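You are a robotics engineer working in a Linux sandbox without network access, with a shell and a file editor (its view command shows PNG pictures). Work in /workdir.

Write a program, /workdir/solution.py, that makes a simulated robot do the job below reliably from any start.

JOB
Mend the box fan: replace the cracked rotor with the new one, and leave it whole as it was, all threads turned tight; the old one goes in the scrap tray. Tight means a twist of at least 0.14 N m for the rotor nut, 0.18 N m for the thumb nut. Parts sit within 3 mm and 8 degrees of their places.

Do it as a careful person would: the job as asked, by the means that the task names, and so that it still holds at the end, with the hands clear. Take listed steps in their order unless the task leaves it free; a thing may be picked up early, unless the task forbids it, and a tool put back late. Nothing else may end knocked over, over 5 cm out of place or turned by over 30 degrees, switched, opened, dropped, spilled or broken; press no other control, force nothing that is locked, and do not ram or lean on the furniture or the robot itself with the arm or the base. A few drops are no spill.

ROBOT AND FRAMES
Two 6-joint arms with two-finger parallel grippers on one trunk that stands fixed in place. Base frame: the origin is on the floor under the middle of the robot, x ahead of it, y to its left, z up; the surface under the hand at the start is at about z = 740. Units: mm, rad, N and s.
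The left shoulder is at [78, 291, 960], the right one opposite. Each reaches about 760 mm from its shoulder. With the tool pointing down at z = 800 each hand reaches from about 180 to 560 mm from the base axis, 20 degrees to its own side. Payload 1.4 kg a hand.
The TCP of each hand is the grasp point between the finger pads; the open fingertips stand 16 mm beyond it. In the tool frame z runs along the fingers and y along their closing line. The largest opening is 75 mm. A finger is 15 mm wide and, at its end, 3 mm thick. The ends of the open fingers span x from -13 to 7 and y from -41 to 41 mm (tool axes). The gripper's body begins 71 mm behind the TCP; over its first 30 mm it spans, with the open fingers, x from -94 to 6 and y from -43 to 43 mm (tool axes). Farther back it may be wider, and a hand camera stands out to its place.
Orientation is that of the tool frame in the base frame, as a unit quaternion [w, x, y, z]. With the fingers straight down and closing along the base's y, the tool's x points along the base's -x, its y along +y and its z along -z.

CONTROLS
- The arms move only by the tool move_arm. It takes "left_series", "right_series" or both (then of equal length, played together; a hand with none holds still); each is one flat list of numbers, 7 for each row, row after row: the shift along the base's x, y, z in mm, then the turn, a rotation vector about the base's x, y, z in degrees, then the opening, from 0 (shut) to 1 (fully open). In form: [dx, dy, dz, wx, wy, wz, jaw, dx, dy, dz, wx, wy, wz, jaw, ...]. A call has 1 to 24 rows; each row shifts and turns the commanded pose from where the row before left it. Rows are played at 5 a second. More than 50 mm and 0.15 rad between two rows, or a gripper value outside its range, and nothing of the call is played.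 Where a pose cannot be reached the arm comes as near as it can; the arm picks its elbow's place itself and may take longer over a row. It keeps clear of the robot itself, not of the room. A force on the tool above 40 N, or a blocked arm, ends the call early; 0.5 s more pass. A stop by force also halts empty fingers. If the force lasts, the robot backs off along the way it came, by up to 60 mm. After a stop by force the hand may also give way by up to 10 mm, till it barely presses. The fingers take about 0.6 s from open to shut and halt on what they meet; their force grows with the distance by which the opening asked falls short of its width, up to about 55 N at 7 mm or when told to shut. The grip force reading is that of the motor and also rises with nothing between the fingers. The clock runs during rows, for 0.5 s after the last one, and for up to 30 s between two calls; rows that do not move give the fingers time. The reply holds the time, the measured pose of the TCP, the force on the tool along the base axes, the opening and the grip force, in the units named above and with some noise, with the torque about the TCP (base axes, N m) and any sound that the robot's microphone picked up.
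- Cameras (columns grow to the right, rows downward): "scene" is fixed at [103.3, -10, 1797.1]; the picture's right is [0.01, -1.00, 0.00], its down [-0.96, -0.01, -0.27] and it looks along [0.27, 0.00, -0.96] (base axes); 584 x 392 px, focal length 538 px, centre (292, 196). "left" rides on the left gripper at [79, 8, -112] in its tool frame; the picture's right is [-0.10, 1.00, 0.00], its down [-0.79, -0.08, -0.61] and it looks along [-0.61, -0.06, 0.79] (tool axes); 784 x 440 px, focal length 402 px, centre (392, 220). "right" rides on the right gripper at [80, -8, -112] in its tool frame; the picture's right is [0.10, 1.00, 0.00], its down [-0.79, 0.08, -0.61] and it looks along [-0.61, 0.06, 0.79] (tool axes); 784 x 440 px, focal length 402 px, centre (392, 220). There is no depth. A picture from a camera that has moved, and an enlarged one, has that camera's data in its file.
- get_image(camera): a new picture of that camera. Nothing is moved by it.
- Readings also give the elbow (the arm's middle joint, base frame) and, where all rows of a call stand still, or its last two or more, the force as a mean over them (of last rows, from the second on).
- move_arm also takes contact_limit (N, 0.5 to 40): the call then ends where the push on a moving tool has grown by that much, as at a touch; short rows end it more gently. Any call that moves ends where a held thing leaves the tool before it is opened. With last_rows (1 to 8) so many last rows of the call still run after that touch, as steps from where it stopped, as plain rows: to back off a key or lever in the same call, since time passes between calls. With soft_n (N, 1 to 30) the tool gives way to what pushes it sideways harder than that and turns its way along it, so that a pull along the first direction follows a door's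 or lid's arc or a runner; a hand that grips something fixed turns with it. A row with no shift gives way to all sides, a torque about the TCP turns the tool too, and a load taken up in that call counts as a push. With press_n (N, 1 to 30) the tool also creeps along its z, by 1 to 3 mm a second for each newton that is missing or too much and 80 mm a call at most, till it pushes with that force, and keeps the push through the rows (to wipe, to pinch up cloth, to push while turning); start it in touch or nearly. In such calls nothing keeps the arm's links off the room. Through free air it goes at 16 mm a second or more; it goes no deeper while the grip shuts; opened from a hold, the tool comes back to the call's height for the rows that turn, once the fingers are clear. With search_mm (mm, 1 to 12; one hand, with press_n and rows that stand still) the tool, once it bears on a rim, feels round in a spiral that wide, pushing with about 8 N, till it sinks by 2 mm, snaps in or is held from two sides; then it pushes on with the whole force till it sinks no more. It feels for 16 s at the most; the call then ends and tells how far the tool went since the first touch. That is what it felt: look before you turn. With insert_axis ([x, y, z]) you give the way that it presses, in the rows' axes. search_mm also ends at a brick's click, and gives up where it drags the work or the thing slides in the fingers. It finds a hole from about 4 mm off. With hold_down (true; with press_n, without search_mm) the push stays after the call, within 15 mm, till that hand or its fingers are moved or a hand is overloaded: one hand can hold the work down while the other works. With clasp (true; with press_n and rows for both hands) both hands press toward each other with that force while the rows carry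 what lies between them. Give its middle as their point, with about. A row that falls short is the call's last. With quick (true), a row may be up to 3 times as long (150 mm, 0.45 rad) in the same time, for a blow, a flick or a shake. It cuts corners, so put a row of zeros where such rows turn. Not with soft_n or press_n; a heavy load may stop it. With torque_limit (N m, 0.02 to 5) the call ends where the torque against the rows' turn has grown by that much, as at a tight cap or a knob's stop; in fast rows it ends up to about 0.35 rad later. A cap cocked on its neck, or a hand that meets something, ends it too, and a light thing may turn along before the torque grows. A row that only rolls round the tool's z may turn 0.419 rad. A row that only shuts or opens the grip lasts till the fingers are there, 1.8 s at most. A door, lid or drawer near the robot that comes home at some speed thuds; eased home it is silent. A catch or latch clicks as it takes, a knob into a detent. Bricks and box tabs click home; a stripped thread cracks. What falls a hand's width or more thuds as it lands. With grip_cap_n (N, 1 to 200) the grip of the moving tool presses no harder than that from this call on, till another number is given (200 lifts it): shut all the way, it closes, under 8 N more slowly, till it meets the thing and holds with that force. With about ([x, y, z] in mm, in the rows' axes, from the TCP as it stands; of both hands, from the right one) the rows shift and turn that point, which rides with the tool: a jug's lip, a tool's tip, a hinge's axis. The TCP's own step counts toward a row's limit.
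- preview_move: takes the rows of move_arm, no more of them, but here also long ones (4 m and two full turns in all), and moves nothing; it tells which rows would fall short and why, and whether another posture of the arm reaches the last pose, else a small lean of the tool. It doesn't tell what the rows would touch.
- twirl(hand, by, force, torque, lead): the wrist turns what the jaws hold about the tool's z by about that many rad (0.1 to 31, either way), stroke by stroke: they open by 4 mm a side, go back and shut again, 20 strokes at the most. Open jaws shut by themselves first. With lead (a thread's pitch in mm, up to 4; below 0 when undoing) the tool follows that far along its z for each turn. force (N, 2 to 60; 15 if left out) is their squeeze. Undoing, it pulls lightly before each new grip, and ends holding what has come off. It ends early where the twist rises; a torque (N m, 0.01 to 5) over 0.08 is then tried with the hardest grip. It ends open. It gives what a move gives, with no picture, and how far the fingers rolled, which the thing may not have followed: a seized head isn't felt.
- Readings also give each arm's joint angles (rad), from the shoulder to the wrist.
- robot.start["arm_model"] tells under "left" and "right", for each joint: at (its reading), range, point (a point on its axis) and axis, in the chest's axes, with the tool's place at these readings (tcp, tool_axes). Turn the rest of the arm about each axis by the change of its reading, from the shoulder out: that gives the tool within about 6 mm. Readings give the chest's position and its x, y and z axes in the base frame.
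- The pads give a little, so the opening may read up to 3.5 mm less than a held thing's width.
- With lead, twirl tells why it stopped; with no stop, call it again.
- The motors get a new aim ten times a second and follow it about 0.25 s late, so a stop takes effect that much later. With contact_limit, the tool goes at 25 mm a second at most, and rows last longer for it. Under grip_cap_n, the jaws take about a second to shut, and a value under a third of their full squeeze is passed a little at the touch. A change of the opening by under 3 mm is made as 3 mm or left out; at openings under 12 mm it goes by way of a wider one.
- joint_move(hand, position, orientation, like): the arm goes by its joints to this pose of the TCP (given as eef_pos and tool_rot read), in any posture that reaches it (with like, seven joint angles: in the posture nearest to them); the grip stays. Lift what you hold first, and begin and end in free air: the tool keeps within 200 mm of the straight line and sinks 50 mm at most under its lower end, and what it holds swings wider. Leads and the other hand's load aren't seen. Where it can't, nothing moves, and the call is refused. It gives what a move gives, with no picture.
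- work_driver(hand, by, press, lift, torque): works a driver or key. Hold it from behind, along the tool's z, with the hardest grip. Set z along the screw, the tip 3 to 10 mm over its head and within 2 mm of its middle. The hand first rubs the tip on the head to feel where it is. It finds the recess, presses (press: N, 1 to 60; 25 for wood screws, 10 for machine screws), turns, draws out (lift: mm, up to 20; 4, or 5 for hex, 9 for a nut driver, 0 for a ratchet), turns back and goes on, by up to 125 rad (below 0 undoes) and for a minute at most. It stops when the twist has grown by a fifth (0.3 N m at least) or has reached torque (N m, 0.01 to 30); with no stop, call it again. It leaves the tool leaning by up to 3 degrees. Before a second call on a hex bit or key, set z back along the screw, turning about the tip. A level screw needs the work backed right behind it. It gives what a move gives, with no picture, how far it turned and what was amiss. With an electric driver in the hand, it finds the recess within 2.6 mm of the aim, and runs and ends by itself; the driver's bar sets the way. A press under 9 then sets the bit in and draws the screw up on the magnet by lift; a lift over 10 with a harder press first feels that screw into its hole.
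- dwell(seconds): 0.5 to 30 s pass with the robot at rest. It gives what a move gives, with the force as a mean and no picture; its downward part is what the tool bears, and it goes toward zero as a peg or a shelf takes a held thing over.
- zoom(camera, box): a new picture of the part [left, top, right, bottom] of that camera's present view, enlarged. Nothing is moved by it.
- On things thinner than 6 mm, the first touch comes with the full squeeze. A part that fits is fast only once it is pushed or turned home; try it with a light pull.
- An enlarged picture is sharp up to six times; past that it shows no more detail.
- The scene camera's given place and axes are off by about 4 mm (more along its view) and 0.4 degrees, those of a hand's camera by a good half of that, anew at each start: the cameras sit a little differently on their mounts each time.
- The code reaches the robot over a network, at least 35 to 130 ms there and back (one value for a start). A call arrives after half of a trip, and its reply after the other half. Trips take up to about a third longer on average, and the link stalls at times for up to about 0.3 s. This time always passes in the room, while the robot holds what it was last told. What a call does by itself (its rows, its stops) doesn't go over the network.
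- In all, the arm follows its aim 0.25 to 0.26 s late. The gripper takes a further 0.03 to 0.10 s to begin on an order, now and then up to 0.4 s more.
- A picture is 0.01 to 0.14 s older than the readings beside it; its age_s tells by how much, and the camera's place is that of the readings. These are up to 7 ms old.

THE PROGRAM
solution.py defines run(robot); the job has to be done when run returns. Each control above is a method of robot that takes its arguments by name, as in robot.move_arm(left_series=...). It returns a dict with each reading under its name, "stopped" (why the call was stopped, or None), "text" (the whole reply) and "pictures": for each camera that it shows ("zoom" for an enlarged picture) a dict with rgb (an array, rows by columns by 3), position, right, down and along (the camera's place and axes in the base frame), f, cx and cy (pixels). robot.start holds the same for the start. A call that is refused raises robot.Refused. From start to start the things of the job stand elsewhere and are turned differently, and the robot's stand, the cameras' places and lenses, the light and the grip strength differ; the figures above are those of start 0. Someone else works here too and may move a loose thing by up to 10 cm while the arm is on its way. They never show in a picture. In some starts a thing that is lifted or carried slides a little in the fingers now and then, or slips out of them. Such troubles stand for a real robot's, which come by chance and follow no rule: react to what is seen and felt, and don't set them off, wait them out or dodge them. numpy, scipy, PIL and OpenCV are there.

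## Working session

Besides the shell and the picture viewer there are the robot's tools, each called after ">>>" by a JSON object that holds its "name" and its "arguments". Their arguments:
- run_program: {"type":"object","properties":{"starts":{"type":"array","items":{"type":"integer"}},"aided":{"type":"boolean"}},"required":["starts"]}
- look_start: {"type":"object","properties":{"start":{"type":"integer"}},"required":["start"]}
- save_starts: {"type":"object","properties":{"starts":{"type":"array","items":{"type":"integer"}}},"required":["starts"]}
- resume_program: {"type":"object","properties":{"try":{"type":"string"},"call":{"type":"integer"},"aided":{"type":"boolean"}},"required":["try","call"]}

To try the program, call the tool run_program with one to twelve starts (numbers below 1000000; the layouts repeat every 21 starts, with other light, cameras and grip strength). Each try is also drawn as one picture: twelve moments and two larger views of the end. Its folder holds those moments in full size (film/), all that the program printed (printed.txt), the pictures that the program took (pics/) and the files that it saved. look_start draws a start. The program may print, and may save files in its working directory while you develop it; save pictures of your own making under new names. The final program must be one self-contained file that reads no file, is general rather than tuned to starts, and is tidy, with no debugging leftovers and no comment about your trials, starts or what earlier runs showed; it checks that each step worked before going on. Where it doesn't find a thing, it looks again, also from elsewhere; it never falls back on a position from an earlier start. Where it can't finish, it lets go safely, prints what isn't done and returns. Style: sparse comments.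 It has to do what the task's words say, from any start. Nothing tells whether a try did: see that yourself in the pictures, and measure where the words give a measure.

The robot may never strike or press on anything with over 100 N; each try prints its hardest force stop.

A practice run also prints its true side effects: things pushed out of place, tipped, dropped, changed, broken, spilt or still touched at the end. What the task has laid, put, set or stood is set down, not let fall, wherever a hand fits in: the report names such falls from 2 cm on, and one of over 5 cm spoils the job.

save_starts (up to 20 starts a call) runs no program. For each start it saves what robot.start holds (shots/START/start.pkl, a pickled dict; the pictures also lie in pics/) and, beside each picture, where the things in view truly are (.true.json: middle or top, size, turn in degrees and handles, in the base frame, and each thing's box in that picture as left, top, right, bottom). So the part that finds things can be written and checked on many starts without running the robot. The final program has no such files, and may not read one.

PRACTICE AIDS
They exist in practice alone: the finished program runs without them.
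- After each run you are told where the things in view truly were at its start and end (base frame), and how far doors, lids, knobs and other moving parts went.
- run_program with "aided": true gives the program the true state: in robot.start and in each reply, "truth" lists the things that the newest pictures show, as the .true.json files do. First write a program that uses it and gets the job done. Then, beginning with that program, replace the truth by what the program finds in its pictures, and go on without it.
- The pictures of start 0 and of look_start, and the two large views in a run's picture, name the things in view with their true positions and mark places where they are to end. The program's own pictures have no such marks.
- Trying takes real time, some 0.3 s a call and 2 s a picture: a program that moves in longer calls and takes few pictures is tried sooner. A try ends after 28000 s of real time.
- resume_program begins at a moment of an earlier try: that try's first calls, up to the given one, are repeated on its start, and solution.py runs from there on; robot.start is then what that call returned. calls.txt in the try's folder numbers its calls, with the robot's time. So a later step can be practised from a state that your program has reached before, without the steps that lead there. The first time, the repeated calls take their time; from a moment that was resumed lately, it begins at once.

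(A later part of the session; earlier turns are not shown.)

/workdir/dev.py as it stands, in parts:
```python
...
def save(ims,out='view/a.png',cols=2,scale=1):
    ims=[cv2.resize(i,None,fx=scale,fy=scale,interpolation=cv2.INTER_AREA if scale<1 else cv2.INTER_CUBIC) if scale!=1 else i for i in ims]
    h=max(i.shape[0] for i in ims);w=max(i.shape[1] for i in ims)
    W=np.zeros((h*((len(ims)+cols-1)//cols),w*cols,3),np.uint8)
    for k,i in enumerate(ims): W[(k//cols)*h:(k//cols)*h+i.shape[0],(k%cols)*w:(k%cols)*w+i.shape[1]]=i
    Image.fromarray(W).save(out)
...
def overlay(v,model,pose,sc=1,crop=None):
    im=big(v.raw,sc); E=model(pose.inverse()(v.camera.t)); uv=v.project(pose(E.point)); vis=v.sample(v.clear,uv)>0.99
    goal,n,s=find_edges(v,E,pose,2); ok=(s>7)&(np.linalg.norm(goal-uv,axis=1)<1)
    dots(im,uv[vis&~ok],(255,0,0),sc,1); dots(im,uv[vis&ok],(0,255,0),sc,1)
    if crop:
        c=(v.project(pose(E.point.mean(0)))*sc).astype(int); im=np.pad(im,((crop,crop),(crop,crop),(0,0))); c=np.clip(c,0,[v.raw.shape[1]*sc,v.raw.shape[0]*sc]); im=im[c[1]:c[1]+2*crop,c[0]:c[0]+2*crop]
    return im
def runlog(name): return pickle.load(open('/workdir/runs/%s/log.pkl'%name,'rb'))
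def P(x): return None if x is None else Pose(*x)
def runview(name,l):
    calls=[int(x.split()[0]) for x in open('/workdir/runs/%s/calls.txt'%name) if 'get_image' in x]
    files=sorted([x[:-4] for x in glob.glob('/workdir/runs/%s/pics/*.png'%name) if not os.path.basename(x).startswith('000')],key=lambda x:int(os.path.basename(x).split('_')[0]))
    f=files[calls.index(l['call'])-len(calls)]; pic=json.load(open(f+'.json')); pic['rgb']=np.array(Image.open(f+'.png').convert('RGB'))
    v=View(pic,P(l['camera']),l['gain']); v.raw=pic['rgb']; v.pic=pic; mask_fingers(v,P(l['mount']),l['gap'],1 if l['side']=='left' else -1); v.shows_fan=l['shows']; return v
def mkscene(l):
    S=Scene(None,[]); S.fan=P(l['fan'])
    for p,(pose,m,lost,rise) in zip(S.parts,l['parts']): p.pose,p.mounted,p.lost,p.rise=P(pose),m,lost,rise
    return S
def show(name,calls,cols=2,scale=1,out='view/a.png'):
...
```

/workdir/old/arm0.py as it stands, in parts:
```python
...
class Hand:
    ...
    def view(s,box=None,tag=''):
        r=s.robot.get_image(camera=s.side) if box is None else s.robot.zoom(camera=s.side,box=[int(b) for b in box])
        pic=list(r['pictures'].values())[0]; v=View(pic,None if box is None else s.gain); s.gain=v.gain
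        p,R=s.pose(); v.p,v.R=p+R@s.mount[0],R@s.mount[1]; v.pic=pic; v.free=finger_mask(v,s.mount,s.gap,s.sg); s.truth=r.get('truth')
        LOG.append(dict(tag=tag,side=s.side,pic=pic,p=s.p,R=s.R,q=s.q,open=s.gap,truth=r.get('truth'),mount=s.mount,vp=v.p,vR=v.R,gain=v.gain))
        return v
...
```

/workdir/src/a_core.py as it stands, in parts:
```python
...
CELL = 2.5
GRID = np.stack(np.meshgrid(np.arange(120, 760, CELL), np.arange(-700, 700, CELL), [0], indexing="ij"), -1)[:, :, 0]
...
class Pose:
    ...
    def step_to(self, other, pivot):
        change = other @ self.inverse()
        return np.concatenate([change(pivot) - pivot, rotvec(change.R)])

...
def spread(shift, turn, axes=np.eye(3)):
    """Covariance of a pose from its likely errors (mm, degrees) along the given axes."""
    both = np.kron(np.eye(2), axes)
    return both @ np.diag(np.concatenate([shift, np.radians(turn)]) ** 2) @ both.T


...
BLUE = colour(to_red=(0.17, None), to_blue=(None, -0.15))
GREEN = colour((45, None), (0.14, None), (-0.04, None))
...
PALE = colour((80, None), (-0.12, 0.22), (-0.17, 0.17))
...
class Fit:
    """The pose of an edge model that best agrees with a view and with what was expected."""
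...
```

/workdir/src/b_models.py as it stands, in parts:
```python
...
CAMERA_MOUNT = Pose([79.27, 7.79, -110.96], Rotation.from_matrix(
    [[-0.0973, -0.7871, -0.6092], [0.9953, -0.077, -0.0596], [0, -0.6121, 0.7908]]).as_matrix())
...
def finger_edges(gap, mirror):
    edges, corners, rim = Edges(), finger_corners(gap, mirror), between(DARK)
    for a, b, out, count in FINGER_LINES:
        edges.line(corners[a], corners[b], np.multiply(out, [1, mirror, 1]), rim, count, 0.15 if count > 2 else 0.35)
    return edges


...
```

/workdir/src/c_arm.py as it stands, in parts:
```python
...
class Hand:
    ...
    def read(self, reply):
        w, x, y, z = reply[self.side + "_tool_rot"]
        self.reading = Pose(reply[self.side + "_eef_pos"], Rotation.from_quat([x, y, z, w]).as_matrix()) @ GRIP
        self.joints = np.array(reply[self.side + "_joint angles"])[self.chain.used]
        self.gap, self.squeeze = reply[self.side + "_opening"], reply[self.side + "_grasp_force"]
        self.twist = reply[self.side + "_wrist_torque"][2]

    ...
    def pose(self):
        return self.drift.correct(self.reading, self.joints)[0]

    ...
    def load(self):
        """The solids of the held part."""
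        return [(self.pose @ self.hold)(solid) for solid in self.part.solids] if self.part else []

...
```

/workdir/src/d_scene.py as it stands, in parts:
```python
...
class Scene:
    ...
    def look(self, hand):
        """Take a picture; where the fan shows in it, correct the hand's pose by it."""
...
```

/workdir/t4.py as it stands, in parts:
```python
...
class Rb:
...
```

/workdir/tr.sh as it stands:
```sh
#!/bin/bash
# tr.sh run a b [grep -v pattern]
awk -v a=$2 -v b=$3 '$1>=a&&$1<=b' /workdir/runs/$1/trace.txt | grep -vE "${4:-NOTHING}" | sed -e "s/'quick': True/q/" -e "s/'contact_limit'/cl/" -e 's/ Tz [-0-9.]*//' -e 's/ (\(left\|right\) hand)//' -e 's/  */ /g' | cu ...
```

```bash
cd /workdir && for f in runs/02[2-5]*/trace.txt; do n=$(grep -c leant $f); [ $n -gt 0 ] && echo $f $n && grep leant $f | cut -c1-330 | head -4; done; grep -h "\['" runs/02[2-5]*/trace.txt | sed -e "s/.*\['//" -e 's/[0-9.-]\+/N/g' | sort | uniq -c | sort -rn | cut -c1-260 | head -20
```

```text
runs/023_start1/trace.txt 28
   6    3.8    mv r 9 [  36.2 -377.   -38.6   -3.   -17.4    5. ] jaw 75 {'quick': True} F [-4.   5.  -1.5] Tz -0.07 gap 75.1 0.0 ['the right forearm leant on something, up to 6 N']
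   7    5.5    mv l 5 [  -9.6 -187.5  -33.9    0.7    5.9  -14.8] jaw 75 {'quick': True} F [-5.8  3.3 -2.7] Tz 0.02 gap 75.1 0.0 ['the right forearm leant on something, up to 6 N']
   9    7.8    mv l 5 [-12.5 213.1   0.8   0.6  -0.1  15.3] jaw 75 {'quick': True} F [-0.5  0.8 -1.7] Tz 0.08 gap 75.1 0.1 ['the right forearm leant on something, up to 6 N']
  11    9.4    mv l 3 [ 63.9  75.4  -8.3   1.9 -12.8   9.8] jaw 75 {'quick': True} F [-4.6 -1.7 -0.6] Tz -0.01 gap 75.1 0.1 ['the right forearm leant on something, up to 4 N']
runs/024_start22/trace.txt 28
  24   22.9    mv r 5 [-129.  -193.3  -26.3    4.5  -13.6  -34.2] jaw 75 {'quick': True} F [4.3 2.7 0.8] Tz -0.06 gap 75.0 0.1 ['the right forearm leant on something, up to 10 N']
  25   25.8    mv l 10 [ 263.4 -267.3  -68.     1.6    0.1  -92.6] jaw 35 {'quick': True} F [-7.3  1.1 -1.1] Tz 0.04 gap 35.0 0.0 ['the right forearm leant on something, up to 7 N']
  27   26.7    mv l 1 [  2.2  -0.8 -24.7  -0.4   0.1  -0.1] jaw 35 {'quick': True} F [-7.5  1.7 -0.1] Tz 0.04 gap 35.0 0.0 ['the right forearm leant on something, up to 6 N']
  28   29.2    mv l 9 [ -4.2  -7.3  -0.6  -8.1   0.9 180.5] jaw 35 {'quick': True} F [-6.7  1.6 -0.9] Tz -0.03 gap 35.0 0.0 ['the right forearm leant on something, up to 6 N']
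runs/024_start33/trace.txt 40
   6    3.8    mv r 9 [ -43.8 -382.6  -42.6   -1.8  -15.6   -2.8] jaw 75 {'quick': True} F [ 2.4 12.6 -1.4] Tz -0.06 gap 75.0 0.0 ['the right forearm leant on something, up to 17 N']
   7    5.3    mv l 4 [  26.1 -125.7  -71.4   -0.7    5.9  -14.9] jaw 75 {'quick': True} F [-6.2  1.7 -1.9] Tz 0.05 gap 75.0 0.0 ['the right forearm leant on something, up to 17 N']
   9    8.1    mv l 5 [ -0.6 213.9  -0.2   1.5  -0.7  15.1] jaw 75 {'quick': True} F [ 3.5 -0.9  1.1] Tz 0.03 gap 75.0 0.1 ['the right forearm leant on something, up to 16 N']
  11    9.5    mv l 3 [ 72.5  64.6  -7.    0.1 -12.8   9.8] jaw 75 {'quick': True} F [-0.3 -0.2 -0.6] Tz -0.03 gap 75.0 0.1 ['the right forearm leant on something, up to 15 N']
     91 the right forearm leant on something, up to N N']
     26 stopped in row N (right hand): the torque grew by the amount asked; the commanded pose is now the measured one']
     23 stopped in row N (left hand): the torque grew by the amount asked; the commanded pose is now the measured one']
      9 left hand out of reach, approached as far as the arm can: row N (row N: joint N at its end (N is at the shoulder); short by N mm and N rad)']
      3 left hand out of reach, approached as far as the arm can: row N (row N: joint N at its end (N is at the shoulder); short by N mm and N rad)', 'the right forearm leant on something, up to N N']
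      2 the right forearm leant on something, up to N N', "stopped in row N (left hand): the force on the tool changed by as much as was asked; the commanded pose now lies on the row's line, as far along as the tool got"]
```

```bash
cd /workdir && python - <<'E'
import pickle
import numpy as np
st=pickle.load(open('/workdir/shots/33/start.pkl','rb'))
m=st['arm_model']['right']
for k in m: print(k,np.round(m[k],2).tolist() if not isinstance(m[k],str) else m[k])
import json
print(open('/workdir/shots/33/pics/000_scene.true.json').read()[:1500])
E
cat t4.py | head -40; cat exp1.py
```

```text
at [0.78, 0.33, 0.0, 1.43, 1.37, 1.57, 0.78]
range [[-2.58, 3.02], [-1.54, 2.06], [0.0, 0.0], [0.03, 3.05], [-1.54, 1.54], [0.03, 3.11], [-2.06, 2.06]]
point [[60.0, -300.0, -40.9], [74.1, -285.8, 0.0], [74.1, -285.8, 0.0], [134.9, -225.2, 249.7], [313.1, -47.2, 261.7], [341.3, -19.0, 187.9], [313.4, -46.7, 152.4]]
axis [[0.0, 0.0, 1.0], [-0.71, 0.71, 0.0], [0.0, 0.0, 0.0], [-0.71, 0.71, 0.0], [-0.71, 0.71, 0.0], [-0.71, -0.71, -0.0], [0.0, 0.01, -1.0]]
from dev import *
import time
class Rb:
    def __init__(s,n): s.start=pickle.load(open('shots/%d/start.pkl'%n,'rb'))
    def get_image(s,camera): return s.start
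def truth(n):
    T=[]
    for c in ('left','right','scene'): T+=json.load(open(glob.glob('shots/%d/pics/*%s.true.json'%(n,c))[0]))['things']
    return {t['name']:t for t in T if 'centre' in t}
def find_fan(view,pivot):
    best=None
    for place in view.spots(GREEN,TABLE+CASE_TOP,85,(110,140),3,0.2):
        poses=[Pose(at_height(place,TABLE),spin(y)) for y in range(-90,90,10)]
        rough=align(view,fan_patches,poses,48)
        fit=Fit(view,lambda e:fan_edges(e,False),rough,spread([15,15,15],[5,5,8]),rough.t,reaches=(12,8,5,3,2,2))
        if best is None or fit.good>best.good: best=fit
    return best
if __name__=='__main__':
  ims=[]
  for n in range(int(sys.argv[1]),int(sys.argv[2])):
    r=Rb(n); T=truth(n)
    for side in ('left','right'):
        h=Hand(r,side); t=time.time(); ok=h.calibrate(); v=h.look(); v.raw=r.start['pictures'][side]['rgb']
        f=find_fan(v,h.pose.t)
        if f is None: print(n,side,ok,'none'); ims.append(v.raw); continue
        p=f.pose.nudged(np.r_[0,0,0,np.cross(f.pose.R[:,2],UP)],h.pose.t)
        print(n,side,ok,f.good,f.visible,'%.2f'%f.share,p.t-np.array(T['box fan case']['centre'])*[1,1,0]-UP*TABLE,'yaw %.1f tilt %.1f'%(p.yaw,f.pose.tilt),'%.1fs'%(time.time()-t))
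        if f.share<0.7: ims.append(overlay(v,lambda e:fan_edges(e,False),f.pose))
  if ims: save(ims[:12],cols=3,scale=0.66)
RESUME=("024_start25",23)
def _wide(S,h,tag):
    v=h.look(); before=h.pose; best=None
    for st in [S.fan,None]+[S.fan+v.camera.R@s for s in ring(8,0,6)]:
        f=Fit(v,S.fan_model,S.fan,spread([15]*3,[4]*3),before.t,st or align(v,fan_patches,[S.fan],80),reaches=(12,8,5,3,2,2))
        if best is None or f.good>best.good: best=f
        if best.share>0.76: break
    seen=S.fan@best.pose.inverse()@before; d=h.reading.step_to(seen,seen.t)
    print(tag,'t %.1f'%_D.t,best.good,best.visible,np.round(h.joints*100).astype(int),d[:3],np.degrees(d[3:]))
def _run0(robot):
    J=Job(robot); S=J.scene; h=J.hands[0]; S.alone(h); p=at_height(S.seat(S.thumb_nuts[0]),CARRY_HEIGHT)
    for rep in range(2):
        h.travel(aim(p,-93,25),35); _wide(S,h,'arr')
        for w in (0.5,1,3):
            h.read(robot.dwell(seconds=w)); _wide(S,h,'dwell')
        for dz,dy in ((-5,0),(5,0),(0,20),(0,40),(0,20),(0,0)):
            h.go(aim(p+[-dy*.8,dy*.6,dz],-93,25)); _wide(S,h,'mv %d %d'%(dz,dy))
        h.rest()
    h.travel(aim(p,-60,25),35); _wide(S,h,'arr60')
    h.read(robot.dwell(seconds=3)); _wide(S,h,'dwell')
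    h.go(aim(p,-93,25)); _wide(S,h,'slow')
    h.read(robot.dwell(seconds=3)); _wide(S,h,'dwell')Traceback (most recent call last):
  File "<stdin>", line 5, in <module>
    return _wrapfunc(a, 'round', decimals=decimals, out=out)
    return _wrapit(obj, method, *args, **kwds)
    result = getattr(arr, method)(*args, **kwds)
numpy._core._exceptions._UFuncOutputCastingError: Cannot cast ufunc 'multiply' output from dtype('float64') to dtype('bool') with casting rule 'same_kind'
```

```bash
cd /workdir && grep -n "body" runs/024_start33/trace.txt | cut -c1-420 | head -5; grep -n "out of reach" runs/02[2-5]*/trace.txt | grep -v TROUBLE | cut -c1-60 | cut -d/ -f2 | sort | uniq -c; ./tr.sh 024_start33 325 345; python - <<'E'
from dev import *
import pickle
ims=[]
for n in (21,22,23,25,28,29,32,33):
    f=sorted(glob.glob('runs/024_start%d/state_*.pkl'%n),key=lambda x:int(x.split('_')[-1][:-4]))[1]
    st=pickle.loads(pickle.load(open(f,'rb'))['state'])[0]
    b=st['bare']; fan=st['fan'][1]; j=int((fan[1]+700)/CELL)
    xs=GRID[...,0][b]; ys=GRID[...,1][b]
    print(n,fan,'edge x',np.percentile(xs,0.3),'y',np.percentile(ys,[0.1,99.9]))
    ims.append(np.dstack([b*255]*3).astype(np.uint8)[::-1,::-1])
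save(ims,cols=3,scale=0.9)
E
```

```text
456: 329  631.3    mv r 13 [  36.4  418.4 -126.     1.    -1.    54.6] jaw 50 {'quick': True} F [ 0.7 -0.9  1.6] Tz 0.03 gap 50.4 0.0 ["right hand out of reach, approached as far as the arm can: row 4 (row 4: the arm would meet the robot's body; short by 13.0 mm and 0.035 rad)"]
466: 335  638.0    mv r 10 [  26.4  305.  -107.3    0.7   -1.2   39.7] jaw 50 {'quick': True} F [ 0.8 -1.6  0.7] Tz 0.01 gap 50.4 0.1 ["right hand out of reach, approached as far as the arm can: row 2 (row 2: the arm would meet the robot's body; short by 45.0 mm and 0.105 rad)"]
476: 341  644.6    mv r 10 [  26.1  305.1 -107.5    1.    -0.9   39.7] jaw 50 {'quick': True} F [-0.3  0.6  0.2] Tz 0.02 gap 50.4 0.1 ["right hand out of reach, approached as far as the arm can: row 2 (row 2: the arm would meet the robot's body; short by 45.0 mm and 0.105 rad)"]
486: 347  651.1    mv r 10 [  26.1  305.  -107.5    0.8   -0.9   39.9] jaw 50 {'quick': True} F [0.3 0.6 0.2] Tz 0.03 gap 50.4 0.0 ["right hand out of reach, approached as far as the arm can: row 2 (row 2: the arm would meet the robot's body; short by 45.0 mm and 0.105 rad)"]
495: 352  656.1    mv r 10 [  26.1  305.1 -107.5    0.8   -0.9   39.9] jaw 50 {'quick': True} F [-0.5  0.6 -0.1] Tz 0.0 gap 50.4 0.0 ["right hand out of reach, approached as far as the arm can: row 2 (row 2: the arm would meet the robot's body; short by 44.0 mm and 0.105 rad)"]
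      5 023_start1
      6 023_start11
      6 023_start15
      3 023_start4
      6 024_start33
 325 624.2 look l at [ 0.2 0. 44.8] yaw -31 True 193/229 innov [ 0.1 -0.7 0.3] [-0. -0. -0.1]
 325 624.2 inspect True 109/186 hold [-0.2 0.1 -0.2] [-0.1 -0.1] new rotor at [ 0.2 0.3 22.8] yaw -51.9 tilt 0.2 | est-true [0.1 0.3 0.8] yaw 60.0 tilt 0
 326 626.1 mv l 2 [0. 0. 0. 0. 0. 0.] jaw 45 F [-1.6 0.7 0.3] gap 45.4 0.0 
 326 626.1 let go new rotor [ 0. 0. 22.]
 326 626.1 ==== step 9 put_on rotor nut real 675
 326 626.1 >> put_on rotor nut
 326 626.1 >> pick rotor nut right 15 54.1
 327 627.4 mv l 2 [-0.7 -0.5 77. -0. 0.1 -0.2] jaw 45 F [ 2.4 -2. -1.8] gap 45.4 0.1 
 328 629.6 mv l 8 [-73.2 334. 67.3 2.1 -0.3 31.8] jaw 45 {q} F [-2.2 -3. -3.3] gap 45.4 0.1 
 329 631.3 mv r 13 [ 36.4 418.4 -126. 1. -1. 54.6] jaw 50 {q} F [ 0.7 -0.9 1.6] gap 50.4 0.0 ["right hand out of reach, approached as far as the arm can: row 4 (row 4: th
 329 631.3 !! TROUBLE a pose is out of reach
 329 631.3 >> recover
 330 632.2 mv l 1 [0. 0. 0. 0. 0. 0.] jaw 45 F [-1.6 -0.9 -0.5] gap 45.4 0.0 
 331 633.4 mv l 2 [-0.5 0.9 0.5 -0.1 -0. -0. ] jaw 55 F [-1. 0. 0.1] gap 55.4 0.0 
 332 634.2 mv r 1 [0. 0. 0. 0. 0. 0.] jaw 50 F [2.3 0. 0. ] gap 50.4 0.1 
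 333 635.5 mv r 2 [-0.1 0.1 -0.1 0. -0. 0. ] jaw 60 F [0.3 0. 0.1] gap 60.5 0.0 
 333 635.5 >> put_on rotor nut
 333 635.5 >> pick rotor nut right 15 54.1
 334 636.5 mv l 1 [ 1.2 -1. -0.6 0.2 0.1 0.2] jaw 55 {q} F [0.1 1.6 1.2] gap 55.4 0.0 
 335 638.0 mv r 10 [ 26.4 305. -107.3 0.7 -1.2 39.7] jaw 50 {q} F [ 0.8 -1.6 0.7] gap 50.4 0.1 ["right hand out of reach, approached as far as the arm can: row 2 (row 2: 
 335 638.0 !! TROUBLE a pose is out of reach
 335 638.0 >> recover
 336 638.8 mv l 1 [0. 0. 0. 0. 0. 0.] jaw 55 F [0. 1.2 0.8] gap 55.4 0.1 
 337 640.0 mv l 2 [-0.2 -0.3 0. -0.1 -0. -0.2] jaw 65 F [-0.5 -0.1 0.1] gap 65.3 0.1 
 338 640.8 mv r 1 [0. 0. 0. 0. 0. 0.] jaw 50 F [ 1. -1.2 0.6] gap 50.4 0.1 
 339 642.3 mv r 2 [-0.1 0. 0. 0. 0. 0. ] jaw 60 F [-1. -0.7 -0.3] gap 60.5 0.1 
 339 642.3 >> put_on rotor nut
 339 642.3 >> pick rotor nut right 15 54.1
 340 643.3 mv l 1 [ 0.3 0.6 -0.1 0.2 0.1 0.3] jaw 65 {q} F [0. 0.6 0.1] gap 65.3 0.0 
 341 644.6 mv r 10 [ 26.1 305.1 -107.5 1. -0.9 39.7] jaw 50 {q} F [-0.3 0.6 0.2] gap 50.4 0.1 ["right hand out of reach, approached as far as the arm can: row 2 (row 2: t
 341 644.6 !! TROUBLE a pose is out of reach
 341 644.6 >> recover
 342 645.4 mv l 1 [0. 0. 0. 0. 0. 0.] jaw 65 F [ 0.1 0.3 -0.6] gap 65.3 0.1 
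 343 646.7 mv l 2 [-0.1 -0.3 0.1 -0.1 -0. -0.1] jaw 75 F [-0.6 0.6 0.2] gap 75.0 0.1 
 344 647.5 mv r 1 [0. 0. 0. 0. 0. 0.] jaw 50 F [-0.4 -0.3 1. ] gap 50.4 0.1 
 345 648.7 mv r 2 [ 0. 0. 0. -0. -0. -0.] jaw 60 F [ 0.3 0.8 -0.3] gap 60.5 0.0 
 345 648.7 >> put_on rotor nut
 345 648.7 >> pick rotor nut right 15 54.1
21 [350.27   1.78 740.  ] edge x 200.0 y [-580.  695.]
22 [449.31 103.28 740.  ] edge x 212.5 y [-485.   697.5]
23 [454.21 -93.55 740.  ] edge x 207.5 y [-675.   697.5]
25 [455.46 -49.13 740.  ] edge x 205.0 y [-630.   697.5]
28 [449.8    6.16 740.  ] edge x 207.5 y [-577.5  697.5]
29 [361.03 -94.35 740.  ] edge x 200.0 y [-670.   692.5]
32 [459.15   9.96 740.  ] edge x 212.5 y [-580.   697.5]
33 [369.85 112.12 740.  ] edge x 205.0 y [-467.5  697.5]
```

View /workdir/view/a.png

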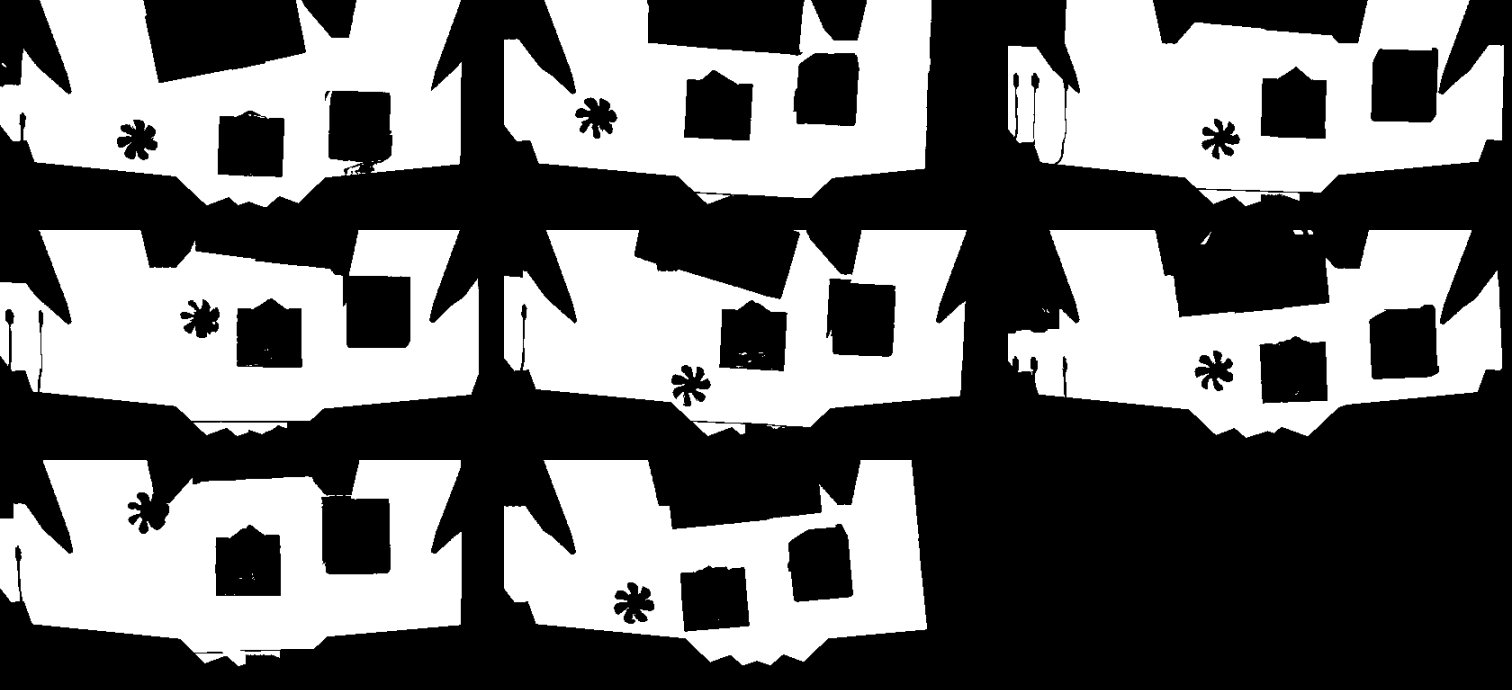

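```bash
cd /workdir && cp -r src old/src_024 && python - <<'E'
from dev import *
L=runlog('024_start32')
R=[l for l in L if l['side']=='right']
print([(l['call'],l['shows']) for l in R])
bad=[l['call'] for l in R if not l['shows']]
show('024_start32',bad[2:40:6][:6],3,0.66)
E
```

```text
[(5, True), (17, True), (19, True), (21, False), (23, False), (151, True), (154, False), (156, False), (162, False), (166, False), (170, False), (174, False), (176, True), (182, False), (192, True), (195, False), (197, False), (202, False), (204, True), (209, False), (219, True), (222, False), (224, False), (232, False), (234, False), (242, True), (245, False), (247, False), (251, False), (253, True), (257, True), (259, True), (262, False), (264, False), (269, False), (276, False), (282, False), (288, False), (294, False), (300, False)]
```

View /workdir/view/a.png

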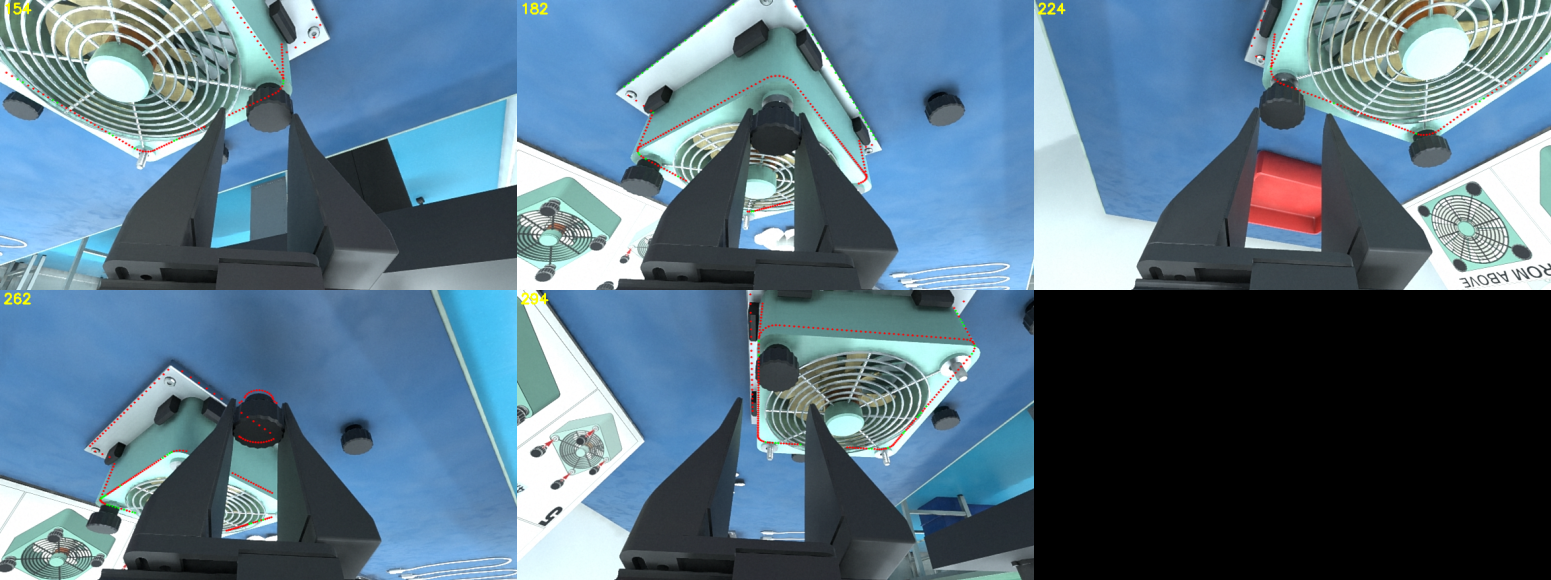

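```bash
cd /workdir && W=200 ./tr.sh 024_start32 148 200; python - <<'E'
from dev import *
L=runlog('024_start32')
for l in L:
    c=[t for t in l['truth'] if t['name']=='box fan case']
    if c and 140<l['call']<300: print(l['call'],c[0]['centre'],c[0]['yaw'],c[0]['tilt'],np.round(l['gain'],2),end=' | ')
E
```

```text
 148 257.4 mv l 3 [ 0.3 0.5 106.4 0.1 0.1 0. ] jaw 42 F [-0.2 0.8 -1.5] gap 42.0 0.0 
 149 259.8 mv l 9 [-43.4 371. 67.8 0.2 -1.1 42.2] jaw 42 {q} F [-1.9 -2.1 -2. ] gap 42.0 0.0 
 150 263.1 mv r 11 [136.4 392.9 -70.1 1.4 0.5 51.1] jaw 35 {q} F [-5.1 -3.2 0.1] gap 35.0 0.1 
 151 263.1 look r at [-58.1 -62. 120.2] yaw 51 True 70/207 122/207 122/207 innov [-1.2 -2.2 -1.2] [-0.1 0.3 0.1]
 152 264.3 mv r 1 [ 0.9 3.5 -23.5 0.1 -0.3 -0.1] jaw 35 {q} F [-0.9 -1.6 1.9] gap 35.0 0.1 
 153 266.0 mv r 5 [ 5.1 3.3 -1.7 -1.9 -5.8 90.2] jaw 35 {q} F [-5.8 -3.4 -0.7] gap 35.0 0.1 
 154 266.0 look r at [-57.3 -56. 97.7] yaw -218 False 31/103 32/103 7/102 innov [-0. 0. 0.] [-0. 0. -0.]
 155 269.2 mv r 10 [ -7.7 4. -0.4 4.4 14. -211.8] jaw 35 {q} F [ 1.9 0.3 -1. ] gap 35.0 0.0 
 156 269.2 look r at [-57.6 -56.1 97.2] yaw -70 False 36/95 40/95 9/91 innov [-0. 0. 0.] [ 0. 0. -0.]
 157 270.4 mv r 1 [ 0.5 -0.6 -0.2 -0.2 0.1 -0.1] jaw 35 F [-1.9 -2.1 0.1] gap 35.0 0.0 
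 158 272.0 mv r 5 [ -0.1 -0.1 -20. 0. -0. 0. ] jaw 35 {cl: 10.0} F [2.6 2.3 4.2] gap 35.0 0.1 
 159 277.9 mv r 23 [ 0. 0. 0.6 -0. -0. -0. ] jaw 35 {q} F [3. 5.7 3. ] gap 35.0 0.4 
 160 283.8 mv r 23 [ 4. -0.9 0.2 0. -1. -1.4] jaw 35 {q} F [-6.3 -2.8 1.5] gap 34.8 0.0 
 161 289.4 mv r 23 [ 3.1 -0.1 0.6 0.2 -0.7 -0.8] jaw 35 {q} F [-5.8 -1.2 7.9] gap 35.0 0.0 
 162 289.4 look r at [-67.2 -54.9 79.4] yaw -68 False 14/95 46/95 43/95 innov [-0. 0. 0.] [ 0. 0. -0.]
 162 289.4 gauge None count 1.77 0/47 true (array([-58., -57., 75.]), -164.0, 0)
 163 295.5 mv r 23 [ 3. -0.7 0.4 0.1 -0.7 -0.5] jaw 35 {q} F [0.6 2.3 0.6] gap 34.8 1.2 
 164 301.4 mv r 23 [-0.7 -0.2 0.6 -0.2 0.1 0.6] jaw 35 {q} F [2.8 3.4 2. ] gap 35.5 0.5 
 165 307.1 mv r 23 [-1.1 0.6 0.7 0.1 0.2 0.5] jaw 35 {q} F [3. 2.1 0.2] gap 35.5 0.8 
 166 307.1 look r at [-53.5 -64.1 79.9] yaw -70 False 33/88 33/86 9/86 innov [-0. 0. 0.] [ 0. -0. -0.]
 166 307.1 gauge None count 3.53 5/71 true (array([-57., -56., 76.]), -54.0, 0)
 167 313.2 mv r 23 [-1. 2.1 0.9 0.4 0.4 0.3] jaw 35 {q} F [-2.3 -2.4 -0.4] gap 35.1 0.5 
 168 318.8 mv r 23 [-0.8 1.8 0.9 0.4 0.3 0.2] jaw 35 {q} F [-3.3 -4.5 0.3] gap 35.5 0.6 
 169 324.5 mv r 23 [-0.6 1. 0.8 0.2 0.2 0.2] jaw 35 {q} F [-4.9 -5.3 0.2] gap 35.3 0.2 
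 170 324.5 look r at [-55.3 -59.6 81.6] yaw -70 False 33/90 33/90 10/89 innov [-0. 0. 0.] [ 0. -0. -0.]
 170 324.5 gauge None count 5.30 6/70 true (array([-58., -56., 77.]), 61.0, 0)
 171 330.6 mv r 23 [-0.5 0.7 0.8 0.1 0.1 0.1] jaw 35 {q} F [-4.5 -4.2 -0.3] gap 35.3 0.8 
 172 336.4 mv r 23 [-0.3 0.2 0.3 0. 0.2 0.1] jaw 35 {q} F [-6.5 -6.5 -0.2] gap 35.3 0.7 
 173 341.8 mv r 23 [-0.1 0.1 0.1 0.1 0.1 0.1] jaw 35 {q} F [-5.7 -6.2 1. ] gap 35.3 1.0 
 174 341.8 look r at [-56. -58.8 83.4] yaw -70 False 38/90 36/90 9/88 innov [-0. 0. 0.] [ 0. 0. -0.]
 174 341.8 gauge None count 6.00 7/70 true (array([-58., -56., 78.]), 57.0, 0)
 174 341.8 >> pick thumb nut right 15 51.3
 175 344.2 mv r 6 [ 2.1 -7.1 1.7 -2.9 -7.8 121.7] jaw 35 {q} F [-2.6 -1.8 -0.9] gap 35.1 0.2 
 176 344.2 look r at [-54.6 -51.1 82.1] yaw 51 True 121/199 87/200 122/199 innov [-1.6 0.5 -1.6] [-0.1 0.2 -0.1]
 177 345.4 mv r 1 [-1.5 -4.3 1.1 0. -1.4 0.5] jaw 35 F [ 3.9 4. -0.9] gap 35.1 0.1 
 178 346.1 mv r 1 [-1. -1.8 0.7 0.1 -0.5 0.1] jaw 35 F [ 3.2 3.4 -1.5] gap 35.1 0.0 
 179 346.9 mv r 1 [-0.2 -0.3 0.1 -0. -0.4 0.2] jaw 35 F [ 2.8 2.8 -1. ] gap 35.1 0.0 
 180 348.1 mv r 2 [0. 0. 0. 0. 0. 0.] jaw 20 F [ 2.4 2.1 -0.7] gap 24.1 33.2 
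 180 348.1 >> draw_off right
 181 349.1 mv r 2 [ 0.3 -0.3 5.9 0. -0. -0.1] jaw 20 {cl: 15.0} F [ 3.6 3.4 -5.6] gap 24.1 33.5 
 182 349.1 look r at [-57.1 -57.4 86.7] yaw 51 False 46/202 46/202 70/200 innov [ 0. -0. 0.] [-0. -0. 0.]
 183 350.3 mv r 1 [-0.1 0. -6. -0. 0. -0. ] jaw 20 F [ 2.5 2.1 -0.3] gap 24.1 33.4 
 184 351.5 mv r 2 [0. 0. 0. 0. 0. 0.] jaw 35 F [2.6 1.8 0.2] gap 35.1 0.0 
 184 351.5 let go thumb nut [-57. -57. 69.]
 184 351.5 !! TROUBLE the thumb nut is still fast
 184 351.5 >> recover
 185 352.2 mv l 1 [0. 0. 0. 0. 0. 0.] jaw 42 F [ 0.4 -1.3 0. ] gap 42.0 0.0 
 186 353.4 mv l 2 [-0.5 -0.2 -0.1 0.2 0.1 0.1] jaw 52 F [0.7 0.7 0.6] gap 52.1 0.2 
 187 354.2 mv r 1 [0. 0. 0. 0. 0. 0.] jaw 35 F [2.2 1.7 0. ] gap 35.1 0.0 
 188 355.4 mv r 2 [-1.2 -0.9 0.1 0.2 -0.2 0.1] jaw 45 F [ 3.3 2. -0.1] gap 45.0 0.1 
 189 356.1 mv r 1 [-1.3 -0.6 39. 0.1 -0.2 0.1] jaw 45 F [ 2.1 1.6 -2.7] gap 45.0 0.1 
 189 356.1 >> take_off thumb nut
 189 356.1 >> loosen thumb nut
 190 357.9 mv l 1 [ 1. 0.5 0.2 -0.4 -0. -0.1] jaw 52 {q} F [-1.7 -2.2 -1.3] gap 52.1 0.0 
 191 359.0 mv r 2 [ 2. 1.7 -0.1 -0.3 0.4 -0.1] jaw 35 {q} F [-2.6 -2.4 -0.6] gap 35.1 0.0 
 192 359.0 look r at [-56.5 -57.9 124.2] yaw 51 True 139/209 139/209 139/209 innov [1. 0.1 0.9] [ 0. -0.1 -0.2]
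 193 360.4 mv r 1 [ -0.7 0.5 -21.1 -0.3 0.3 0.1] jaw 35 {q} F [-2.5 -1.9 0.2] gap 35.1 0.1 
 194 361.9 mv r 5 [ 5.3 3.5 -1.4 -1.9 -5.8 90.2] jaw 35 {q} F [-5. -3.6 -0.6] gap 35.1 0.3 
 195 361.9 look r at [-58.3 -57.1 102. ] yaw -218 False 31/104 28/104 11/103 innov [ 0. -0. 0.] [-0. 0. 0.]
 196 365.2 mv r 10 [ -7.6 4.1 -0.4 4.6 14.3 -211.8] jaw 35 {q} F [-0.4 -0.8 -1.7] gap 35.1 0.0 
 197 365.2 look r at [-56.7 -56.9 102.8] yaw -69 False 33/95 8/94 12/94 innov [ 0. -0. 0.] [ 0. -0. 0.]
 198 367.2 mv r 5 [ -0. 0. -20. 0. -0. -0.] jaw 35 {cl: 10.0} F [ 0.4 -1.1 1.9] gap 35.1 0.0 
 199 368.0 mv r 1 [ 0.8 -0.5 -1. 0. -0. -0.2] jaw 35 F [-3.8 -2.8 0.7] gap 35.1 0.2 
 200 373.7 mv r 23 [ 0. 0. 0.5 -0. -0. -0. ] jaw 35 {q} F [ 0.4 1.3 -0.8] gap 35.1 0.1 
143 [458.0, 10.0, 781.0] -90.0 0 [1.14 1.   0.94] | 145 [458.0, 10.0, 781.0] -90.0 0 [1.13 0.99 0.94] | 151 [458.0, 10.0, 781.0] -90.0 0 [0.74 0.7  0.67] | 154 [458.0, 10.0, 781.0] -90.0 0 [0.76 0.71 0.7 ] | 156 [458.0, 10.0, 781.0] -90.0 0 [0.91 0.84 0.79] | 162 [458.0, 10.0, 781.0] -91.0 0 [0.98 0.88 0.84] | 166 [458.0, 10.0, 781.0] -91.0 0 [0.9  0.83 0.78] | 170 [458.0, 10.0, 781.0] -91.0 0 [0.87 0.8  0.76] | 174 [458.0, 10.0, 781.0] -91.0 0 [0.94 0.86 0.81] | 176 [459.0, 11.0, 781.0] -90.0 0 [0.77 0.73 0.7 ] | 182 [458.0, 10.0, 783.0] -90.0 1 [0.7  0.66 0.64] | 192 [457.0, 9.0, 781.0] -90.0 0 [0.82 0.77 0.74] | 195 [458.0, 9.0, 781.0] -90.0 0 [0.74 0.68 0.68] | 197 [458.0, 9.0, 781.0] -90.0 0 [0.89 0.83 0.78] | 202 [458.0, 10.0, 781.0] -90.0 0 [0.89 0.82 0.77] | 204 [458.0, 10.0, 781.0] -90.0 0 [0.74 0.7  0.67] | 209 [458.0, 10.0, 783.0] -90.0 1 [0.82 0.77 0.74] | 219 [457.0, 10.0, 781.0] -90.0 0 [0.74 0.7  0.67] | 222 [457.0, 10.0, 781.0] -90.0 0 [0.9  0.8  0.79] | 224 [457.0, 10.0, 781.0] -90.0 0 [0.81 0.76 0.72] | 232 [458.0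, 10.0, 781.0] -90.0 0 [0.96 0.88 0.82] | 234 [458.0, 10.0, 781.0] -90.0 0 [0.76 0.72 0.69] | 242 [458.0, 10.0, 781.0] -90.0 0 [0.71 0.67 0.65] | 245 [458.0, 10.0, 781.0] -90.0 0 [0.84 0.75 0.74] | 247 [458.0, 10.0, 781.0] -90.0 0 [0.9  0.83 0.78] | 251 [458.0, 10.0, 781.0] -90.0 0 [0.95 0.87 0.82] | 253 [458.0, 10.0, 781.0] -90.0 0 [0.75 0.7  0.68] | 257 [458.0, 10.0, 781.0] -90.0 0 [0.81 0.76 0.73] | 259 [458.0, 10.0, 781.0] -90.0 0 [0.73 0.69 0.67] | 262 [458.0, 10.0, 781.0] -90.0 0 [0.81 0.75 0.73] | 264 [458.0, 10.0, 781.0] -90.0 0 [0.85 0.79 0.76] | 269 [458.0, 10.0, 781.0] -90.0 0 [0.79 0.74 0.73] | 276 [458.0, 10.0, 781.0] -90.0 0 [0.9  0.84 0.83] | 282 [458.0, 10.0, 781.0] -90.0 0 [0.76 0.71 0.7 ] | 288 [458.0, 10.0, 781.0] -90.0 0 [0.8  0.75 0.74] | 294 [458.0, 10.0, 781.0] -90.0 0 [0.83 0.78 0.77] | 
```

```bash
cd /workdir && python - <<'E'
from dev import *
from t4 import Rb
L={l['call']:l for l in runlog('024_start32')}
m=P(L[156]['mount']); flip=np.diag([1,-1,1]); m0=Pose(flip@CAMERA_MOUNT.t, flip@CAMERA_MOUNT.R@np.diag([-1,1,1]))
print(m0.step_to(m,m0.t))
ims=[]
for c in (156,154):
    v=runview('024_start32',L[c]); S=mkscene(L[c]); im=overlay(v,S.fan_model,S.fan); ims.append(im)
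    g=GREEN(v.rgb); ims.append(np.dstack([g*255,PALE(v.rgb)*255,BLUE(v.rgb)*255]).astype(np.uint8))
save(ims)
for n in range(60):
    r=Rb(n); o=[]
    for side in ('left','right'):
        h=Hand(r,side); view=h.look(fingers=True); view.camera=h.mount
        fit=Fit(view, lambda eye: finger_edges(h.gap, h.mirror), Pose(), spread([2.5] * 3, [0.17] * 3), h.mount.t, reaches=(22, 14, 8, 4, 2, 2))
        o.append('%.2f %s g%.2f'%(fit.share,np.round(fit.pose(h.mount.t)-h.mount.t,1),view.gain[1]))
    print(n,*o,sep=' | ')
E
```

```text
[-2.66  0.31  5.83 -0.   -0.    0.  ]
0 | 0.97 [ 2.5  0.9 -3.3] g0.87 | 0.99 [-0.7  0.9 -0.8] g1.26
1 | 0.99 [ 2.1 -1.7 -0.4] g0.82 | 0.97 [-1.3  0.9  0.9] g0.88
2 | 0.99 [2.9 0.3 0.4] g0.93 | 0.98 [-0.3 -0.3  0.6] g1.09
3 | 0.97 [-0.3  0.2 -1.1] g0.88 | 0.98 [-0.1  0.9  4.3] g0.84
4 | 1.00 [-1.3  0.  -1.3] g1.35 | 0.97 [ 2.2 -0.5 -2.9] g1.26
5 | 0.97 [ 4.   1.3 -2.9] g1.00 | 0.99 [-2.9 -1.8 -0.1] g1.08
6 | 0.96 [ 1.3  2.3 -0.7] g0.75 | 0.98 [ 0.6  1.  -3.2] g0.87
7 | 0.99 [ 6.1  1.1 -3.9] g1.00 | 0.98 [-2.2  0.7  3.7] g1.17
8 | 0.95 [ 0.3 -0.1 -2.1] g0.98 | 0.99 [-3.7 -0.7  4.2] g1.22
9 | 0.96 [ 2.5  0.6 -1.3] g1.08 | 0.97 [ 2.3  0.6 -4.4] g1.31
10 | 0.99 [ 0.1 -0.3 -0.3] g1.00 | 0.97 [-0.1 -0.3  1.7] g0.92
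11 | 0.98 [-1.4  1.1  2. ] g0.86 | 0.94 [ 1.8 -1.6  1.7] g1.05
12 | 0.97 [-1.7 -1.4 -1.9] g0.97 | 0.98 [ 1.9  1.1 -2. ] g1.00
13 | 0.92 [ 3.4 -1.  -3.5] g1.13 | 0.99 [-1.1  1.1 -0.4] g1.30
14 | 0.96 [-2.5  0.7  3.5] g1.04 | 0.99 [ 2.6 -0.3 -2.7] g1.26
15 | 0.93 [-1.  -3.6  0.9] g1.03 | 0.98 [ 1.3  1.8 -0.6] g1.05
16 | 0.99 [-0.3 -1.7  0.6] g0.91 | 0.99 [-0.3  1.3  5. ] g1.14
17 | 0.95 [ 1.3  1.2 -1.7] g1.10 | 0.95 [-2.1  0.3 -0.2] g1.14
18 | 0.92 [ 1.6 -1.6  1.2] g1.04 | 0.97 [-3.1 -2.9  1.3] g1.17
19 | 0.97 [-4.2  0.9  2.7] g1.01 | 0.91 [-2.8  2.6  0.1] g1.09
20 | 0.95 [-0.1  0.1 -0.1] g0.86 | 0.92 [ 2.1  2.1 -2.7] g0.95
21 | 0.98 [ 1.8  0.7 -3.9] g0.99 | 0.89 [-3.9  1.2  1.1] g1.10
22 | 0.97 [ 0.7  1.5 -2.5] g1.15 | 0.95 [ 2.4  0.1 -3.2] g1.12
23 | 0.96 [-2.4  0.1  2.5] g0.77 | 0.99 [1.  0.6 0.6] g0.92
24 | 0.97 [ 2.9  0.9 -3.9] g1.06 | 0.98 [2.5 1.4 1.7] g1.26
25 | 0.95 [ 2.2  1.1 -2.9] g0.92 | 0.99 [-2.6 -0.8  3.4] g1.04
26 | 0.99 [-2.  -0.6  1.5] g0.79 | 0.99 [-1.2 -0.2  1. ] g0.85
27 | 0.95 [-1.6 -1.8  0.1] g1.15 | 0.95 [-1.4 -0.1  2.3] g1.34
28 | 0.94 [ 0.8 -1.1  0.3] g1.12 | 0.98 [-2.3 -0.4  2.2] g1.27
29 | 0.94 [-3.   0.4  2.7] g0.95 | 1.00 [ 2.9 -0.4 -3.5] g1.54
30 | 0.97 [-0.4  0.4  1.9] g0.64 | 0.99 [-0.3 -1.1  1.6] g1.03
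31 | 0.97 [ 3.1 -0.2  0.7] g0.71 | 0.95 [-0.   0.1 -0.7] g0.92
32 | 0.99 [-1.6 -0.8  1.7] g0.81 | 0.95 [ 2.6 -0.3 -5.8] g0.75
33 | 0.97 [-1.8  2.1  2.3] g1.11 | 0.96 [-0.4  2.   0.5] g1.11
34 | 0.97 [-1.4  0.8  2.5] g0.80 | 0.99 [-1.7 -2.6 -1.7] g1.12
35 | 0.97 [ 0.6  2.1 -1.3] g1.16 | 0.97 [ 0.2  0.  -1.9] g1.22
36 | 0.83 [-0.4  0.3  1.6] g0.95 | 0.92 [0.8 0.7 3.9] g0.98
37 | 0.97 [-2.2 -0.8  0.7] g1.10 | 0.93 [ 0.8 -2.3  1.8] g1.43
38 | 0.97 [-2.8 -2.2  1.1] g0.98 | 0.97 [0.5 0.5 1.1] g1.11
39 | 0.95 [-0.1  0.7 -0.3] g0.98 | 0.95 [-2.7 -2.2  0.1] g1.02
40 | 1.00 [-2.1 -0.3  1.8] g1.11 | 0.99 [ 0.8 -0.3 -0.6] g1.18
41 | 0.97 [ 0.8  0.8 -1.3] g0.98 | 0.98 [ 1.6  4.1 -2.1] g1.17
42 | 0.98 [-0.1 -1.9 -0.5] g1.00 | 0.97 [ 2.2  1.2 -2.4] g1.25
43 | 0.99 [-1.7 -0.7  4.5] g1.01 | 0.96 [-1.5  1.   2.5] g0.92
44 | 0.90 [-1.9  0.6 -0.4] g0.82 | 0.90 [-0.4 -1.3 -1.1] g0.85
45 | 0.84 [ 1.5 -0.2  3.1] g0.96 | 0.99 [2.3 0.8 0.2] g0.97
46 | 0.92 [1.1 0.1 2.1] g0.91 | 0.95 [-2.1  0.9  4.1] g0.87
47 | 0.95 [ 1.3  1.2 -1.4] g0.90 | 0.99 [ 2.4 -1.9 -0.6] g1.20
48 | 0.94 [ 1.1  2.4 -3.2] g0.75 | 0.99 [-1.5  0.6 -3. ] g0.86
49 | 0.95 [ 2.7  2.  -1.6] g1.06 | 0.95 [ 3.1  1.1 -0.7] g0.99
50 | 0.94 [-2.1 -0.1  2.6] g1.02 | 0.99 [ 1.1 -2.5  1.6] g1.36
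51 | 0.98 [-0.5  2.3  0.9] g1.08 | 0.99 [-0.8  2.9  3.3] g1.22
52 | 0.99 [ 2.4 -0.3 -1.6] g0.75 | 0.94 [-1.6  0.3  1.3] g0.97
53 | 0.99 [ 0.5  2.1 -0.5] g1.14 | 0.97 [-0.5  1.2  0.2] g1.23
54 | 0.98 [-0.8  0.9  0.9] g0.54 | 0.97 [ 1.6 -1.  -1.8] g1.16
55 | 0.92 [-0.7  1.5 -0.2] g1.31 | 0.94 [-1.8  0.3  0.6] g1.56
56 | 0.97 [ 0.4 -0.1 -3.6] g1.06 | 0.96 [-1.   1.   1.3] g1.02
57 | 0.88 [-1.4  1.7  0.1] g1.00 | 0.98 [ 1.6  0.3 -5.6] g0.87
58 | 0.97 [-0.6 -1.8  4.3] g1.14 | 0.88 [ 1.8 -1.2 -1.1] g1.26
59 | 0.99 [-1.9  0.3 -1.2] g1.02 | 0.93 [-0.2  0.8 -0.4] g1.12
```

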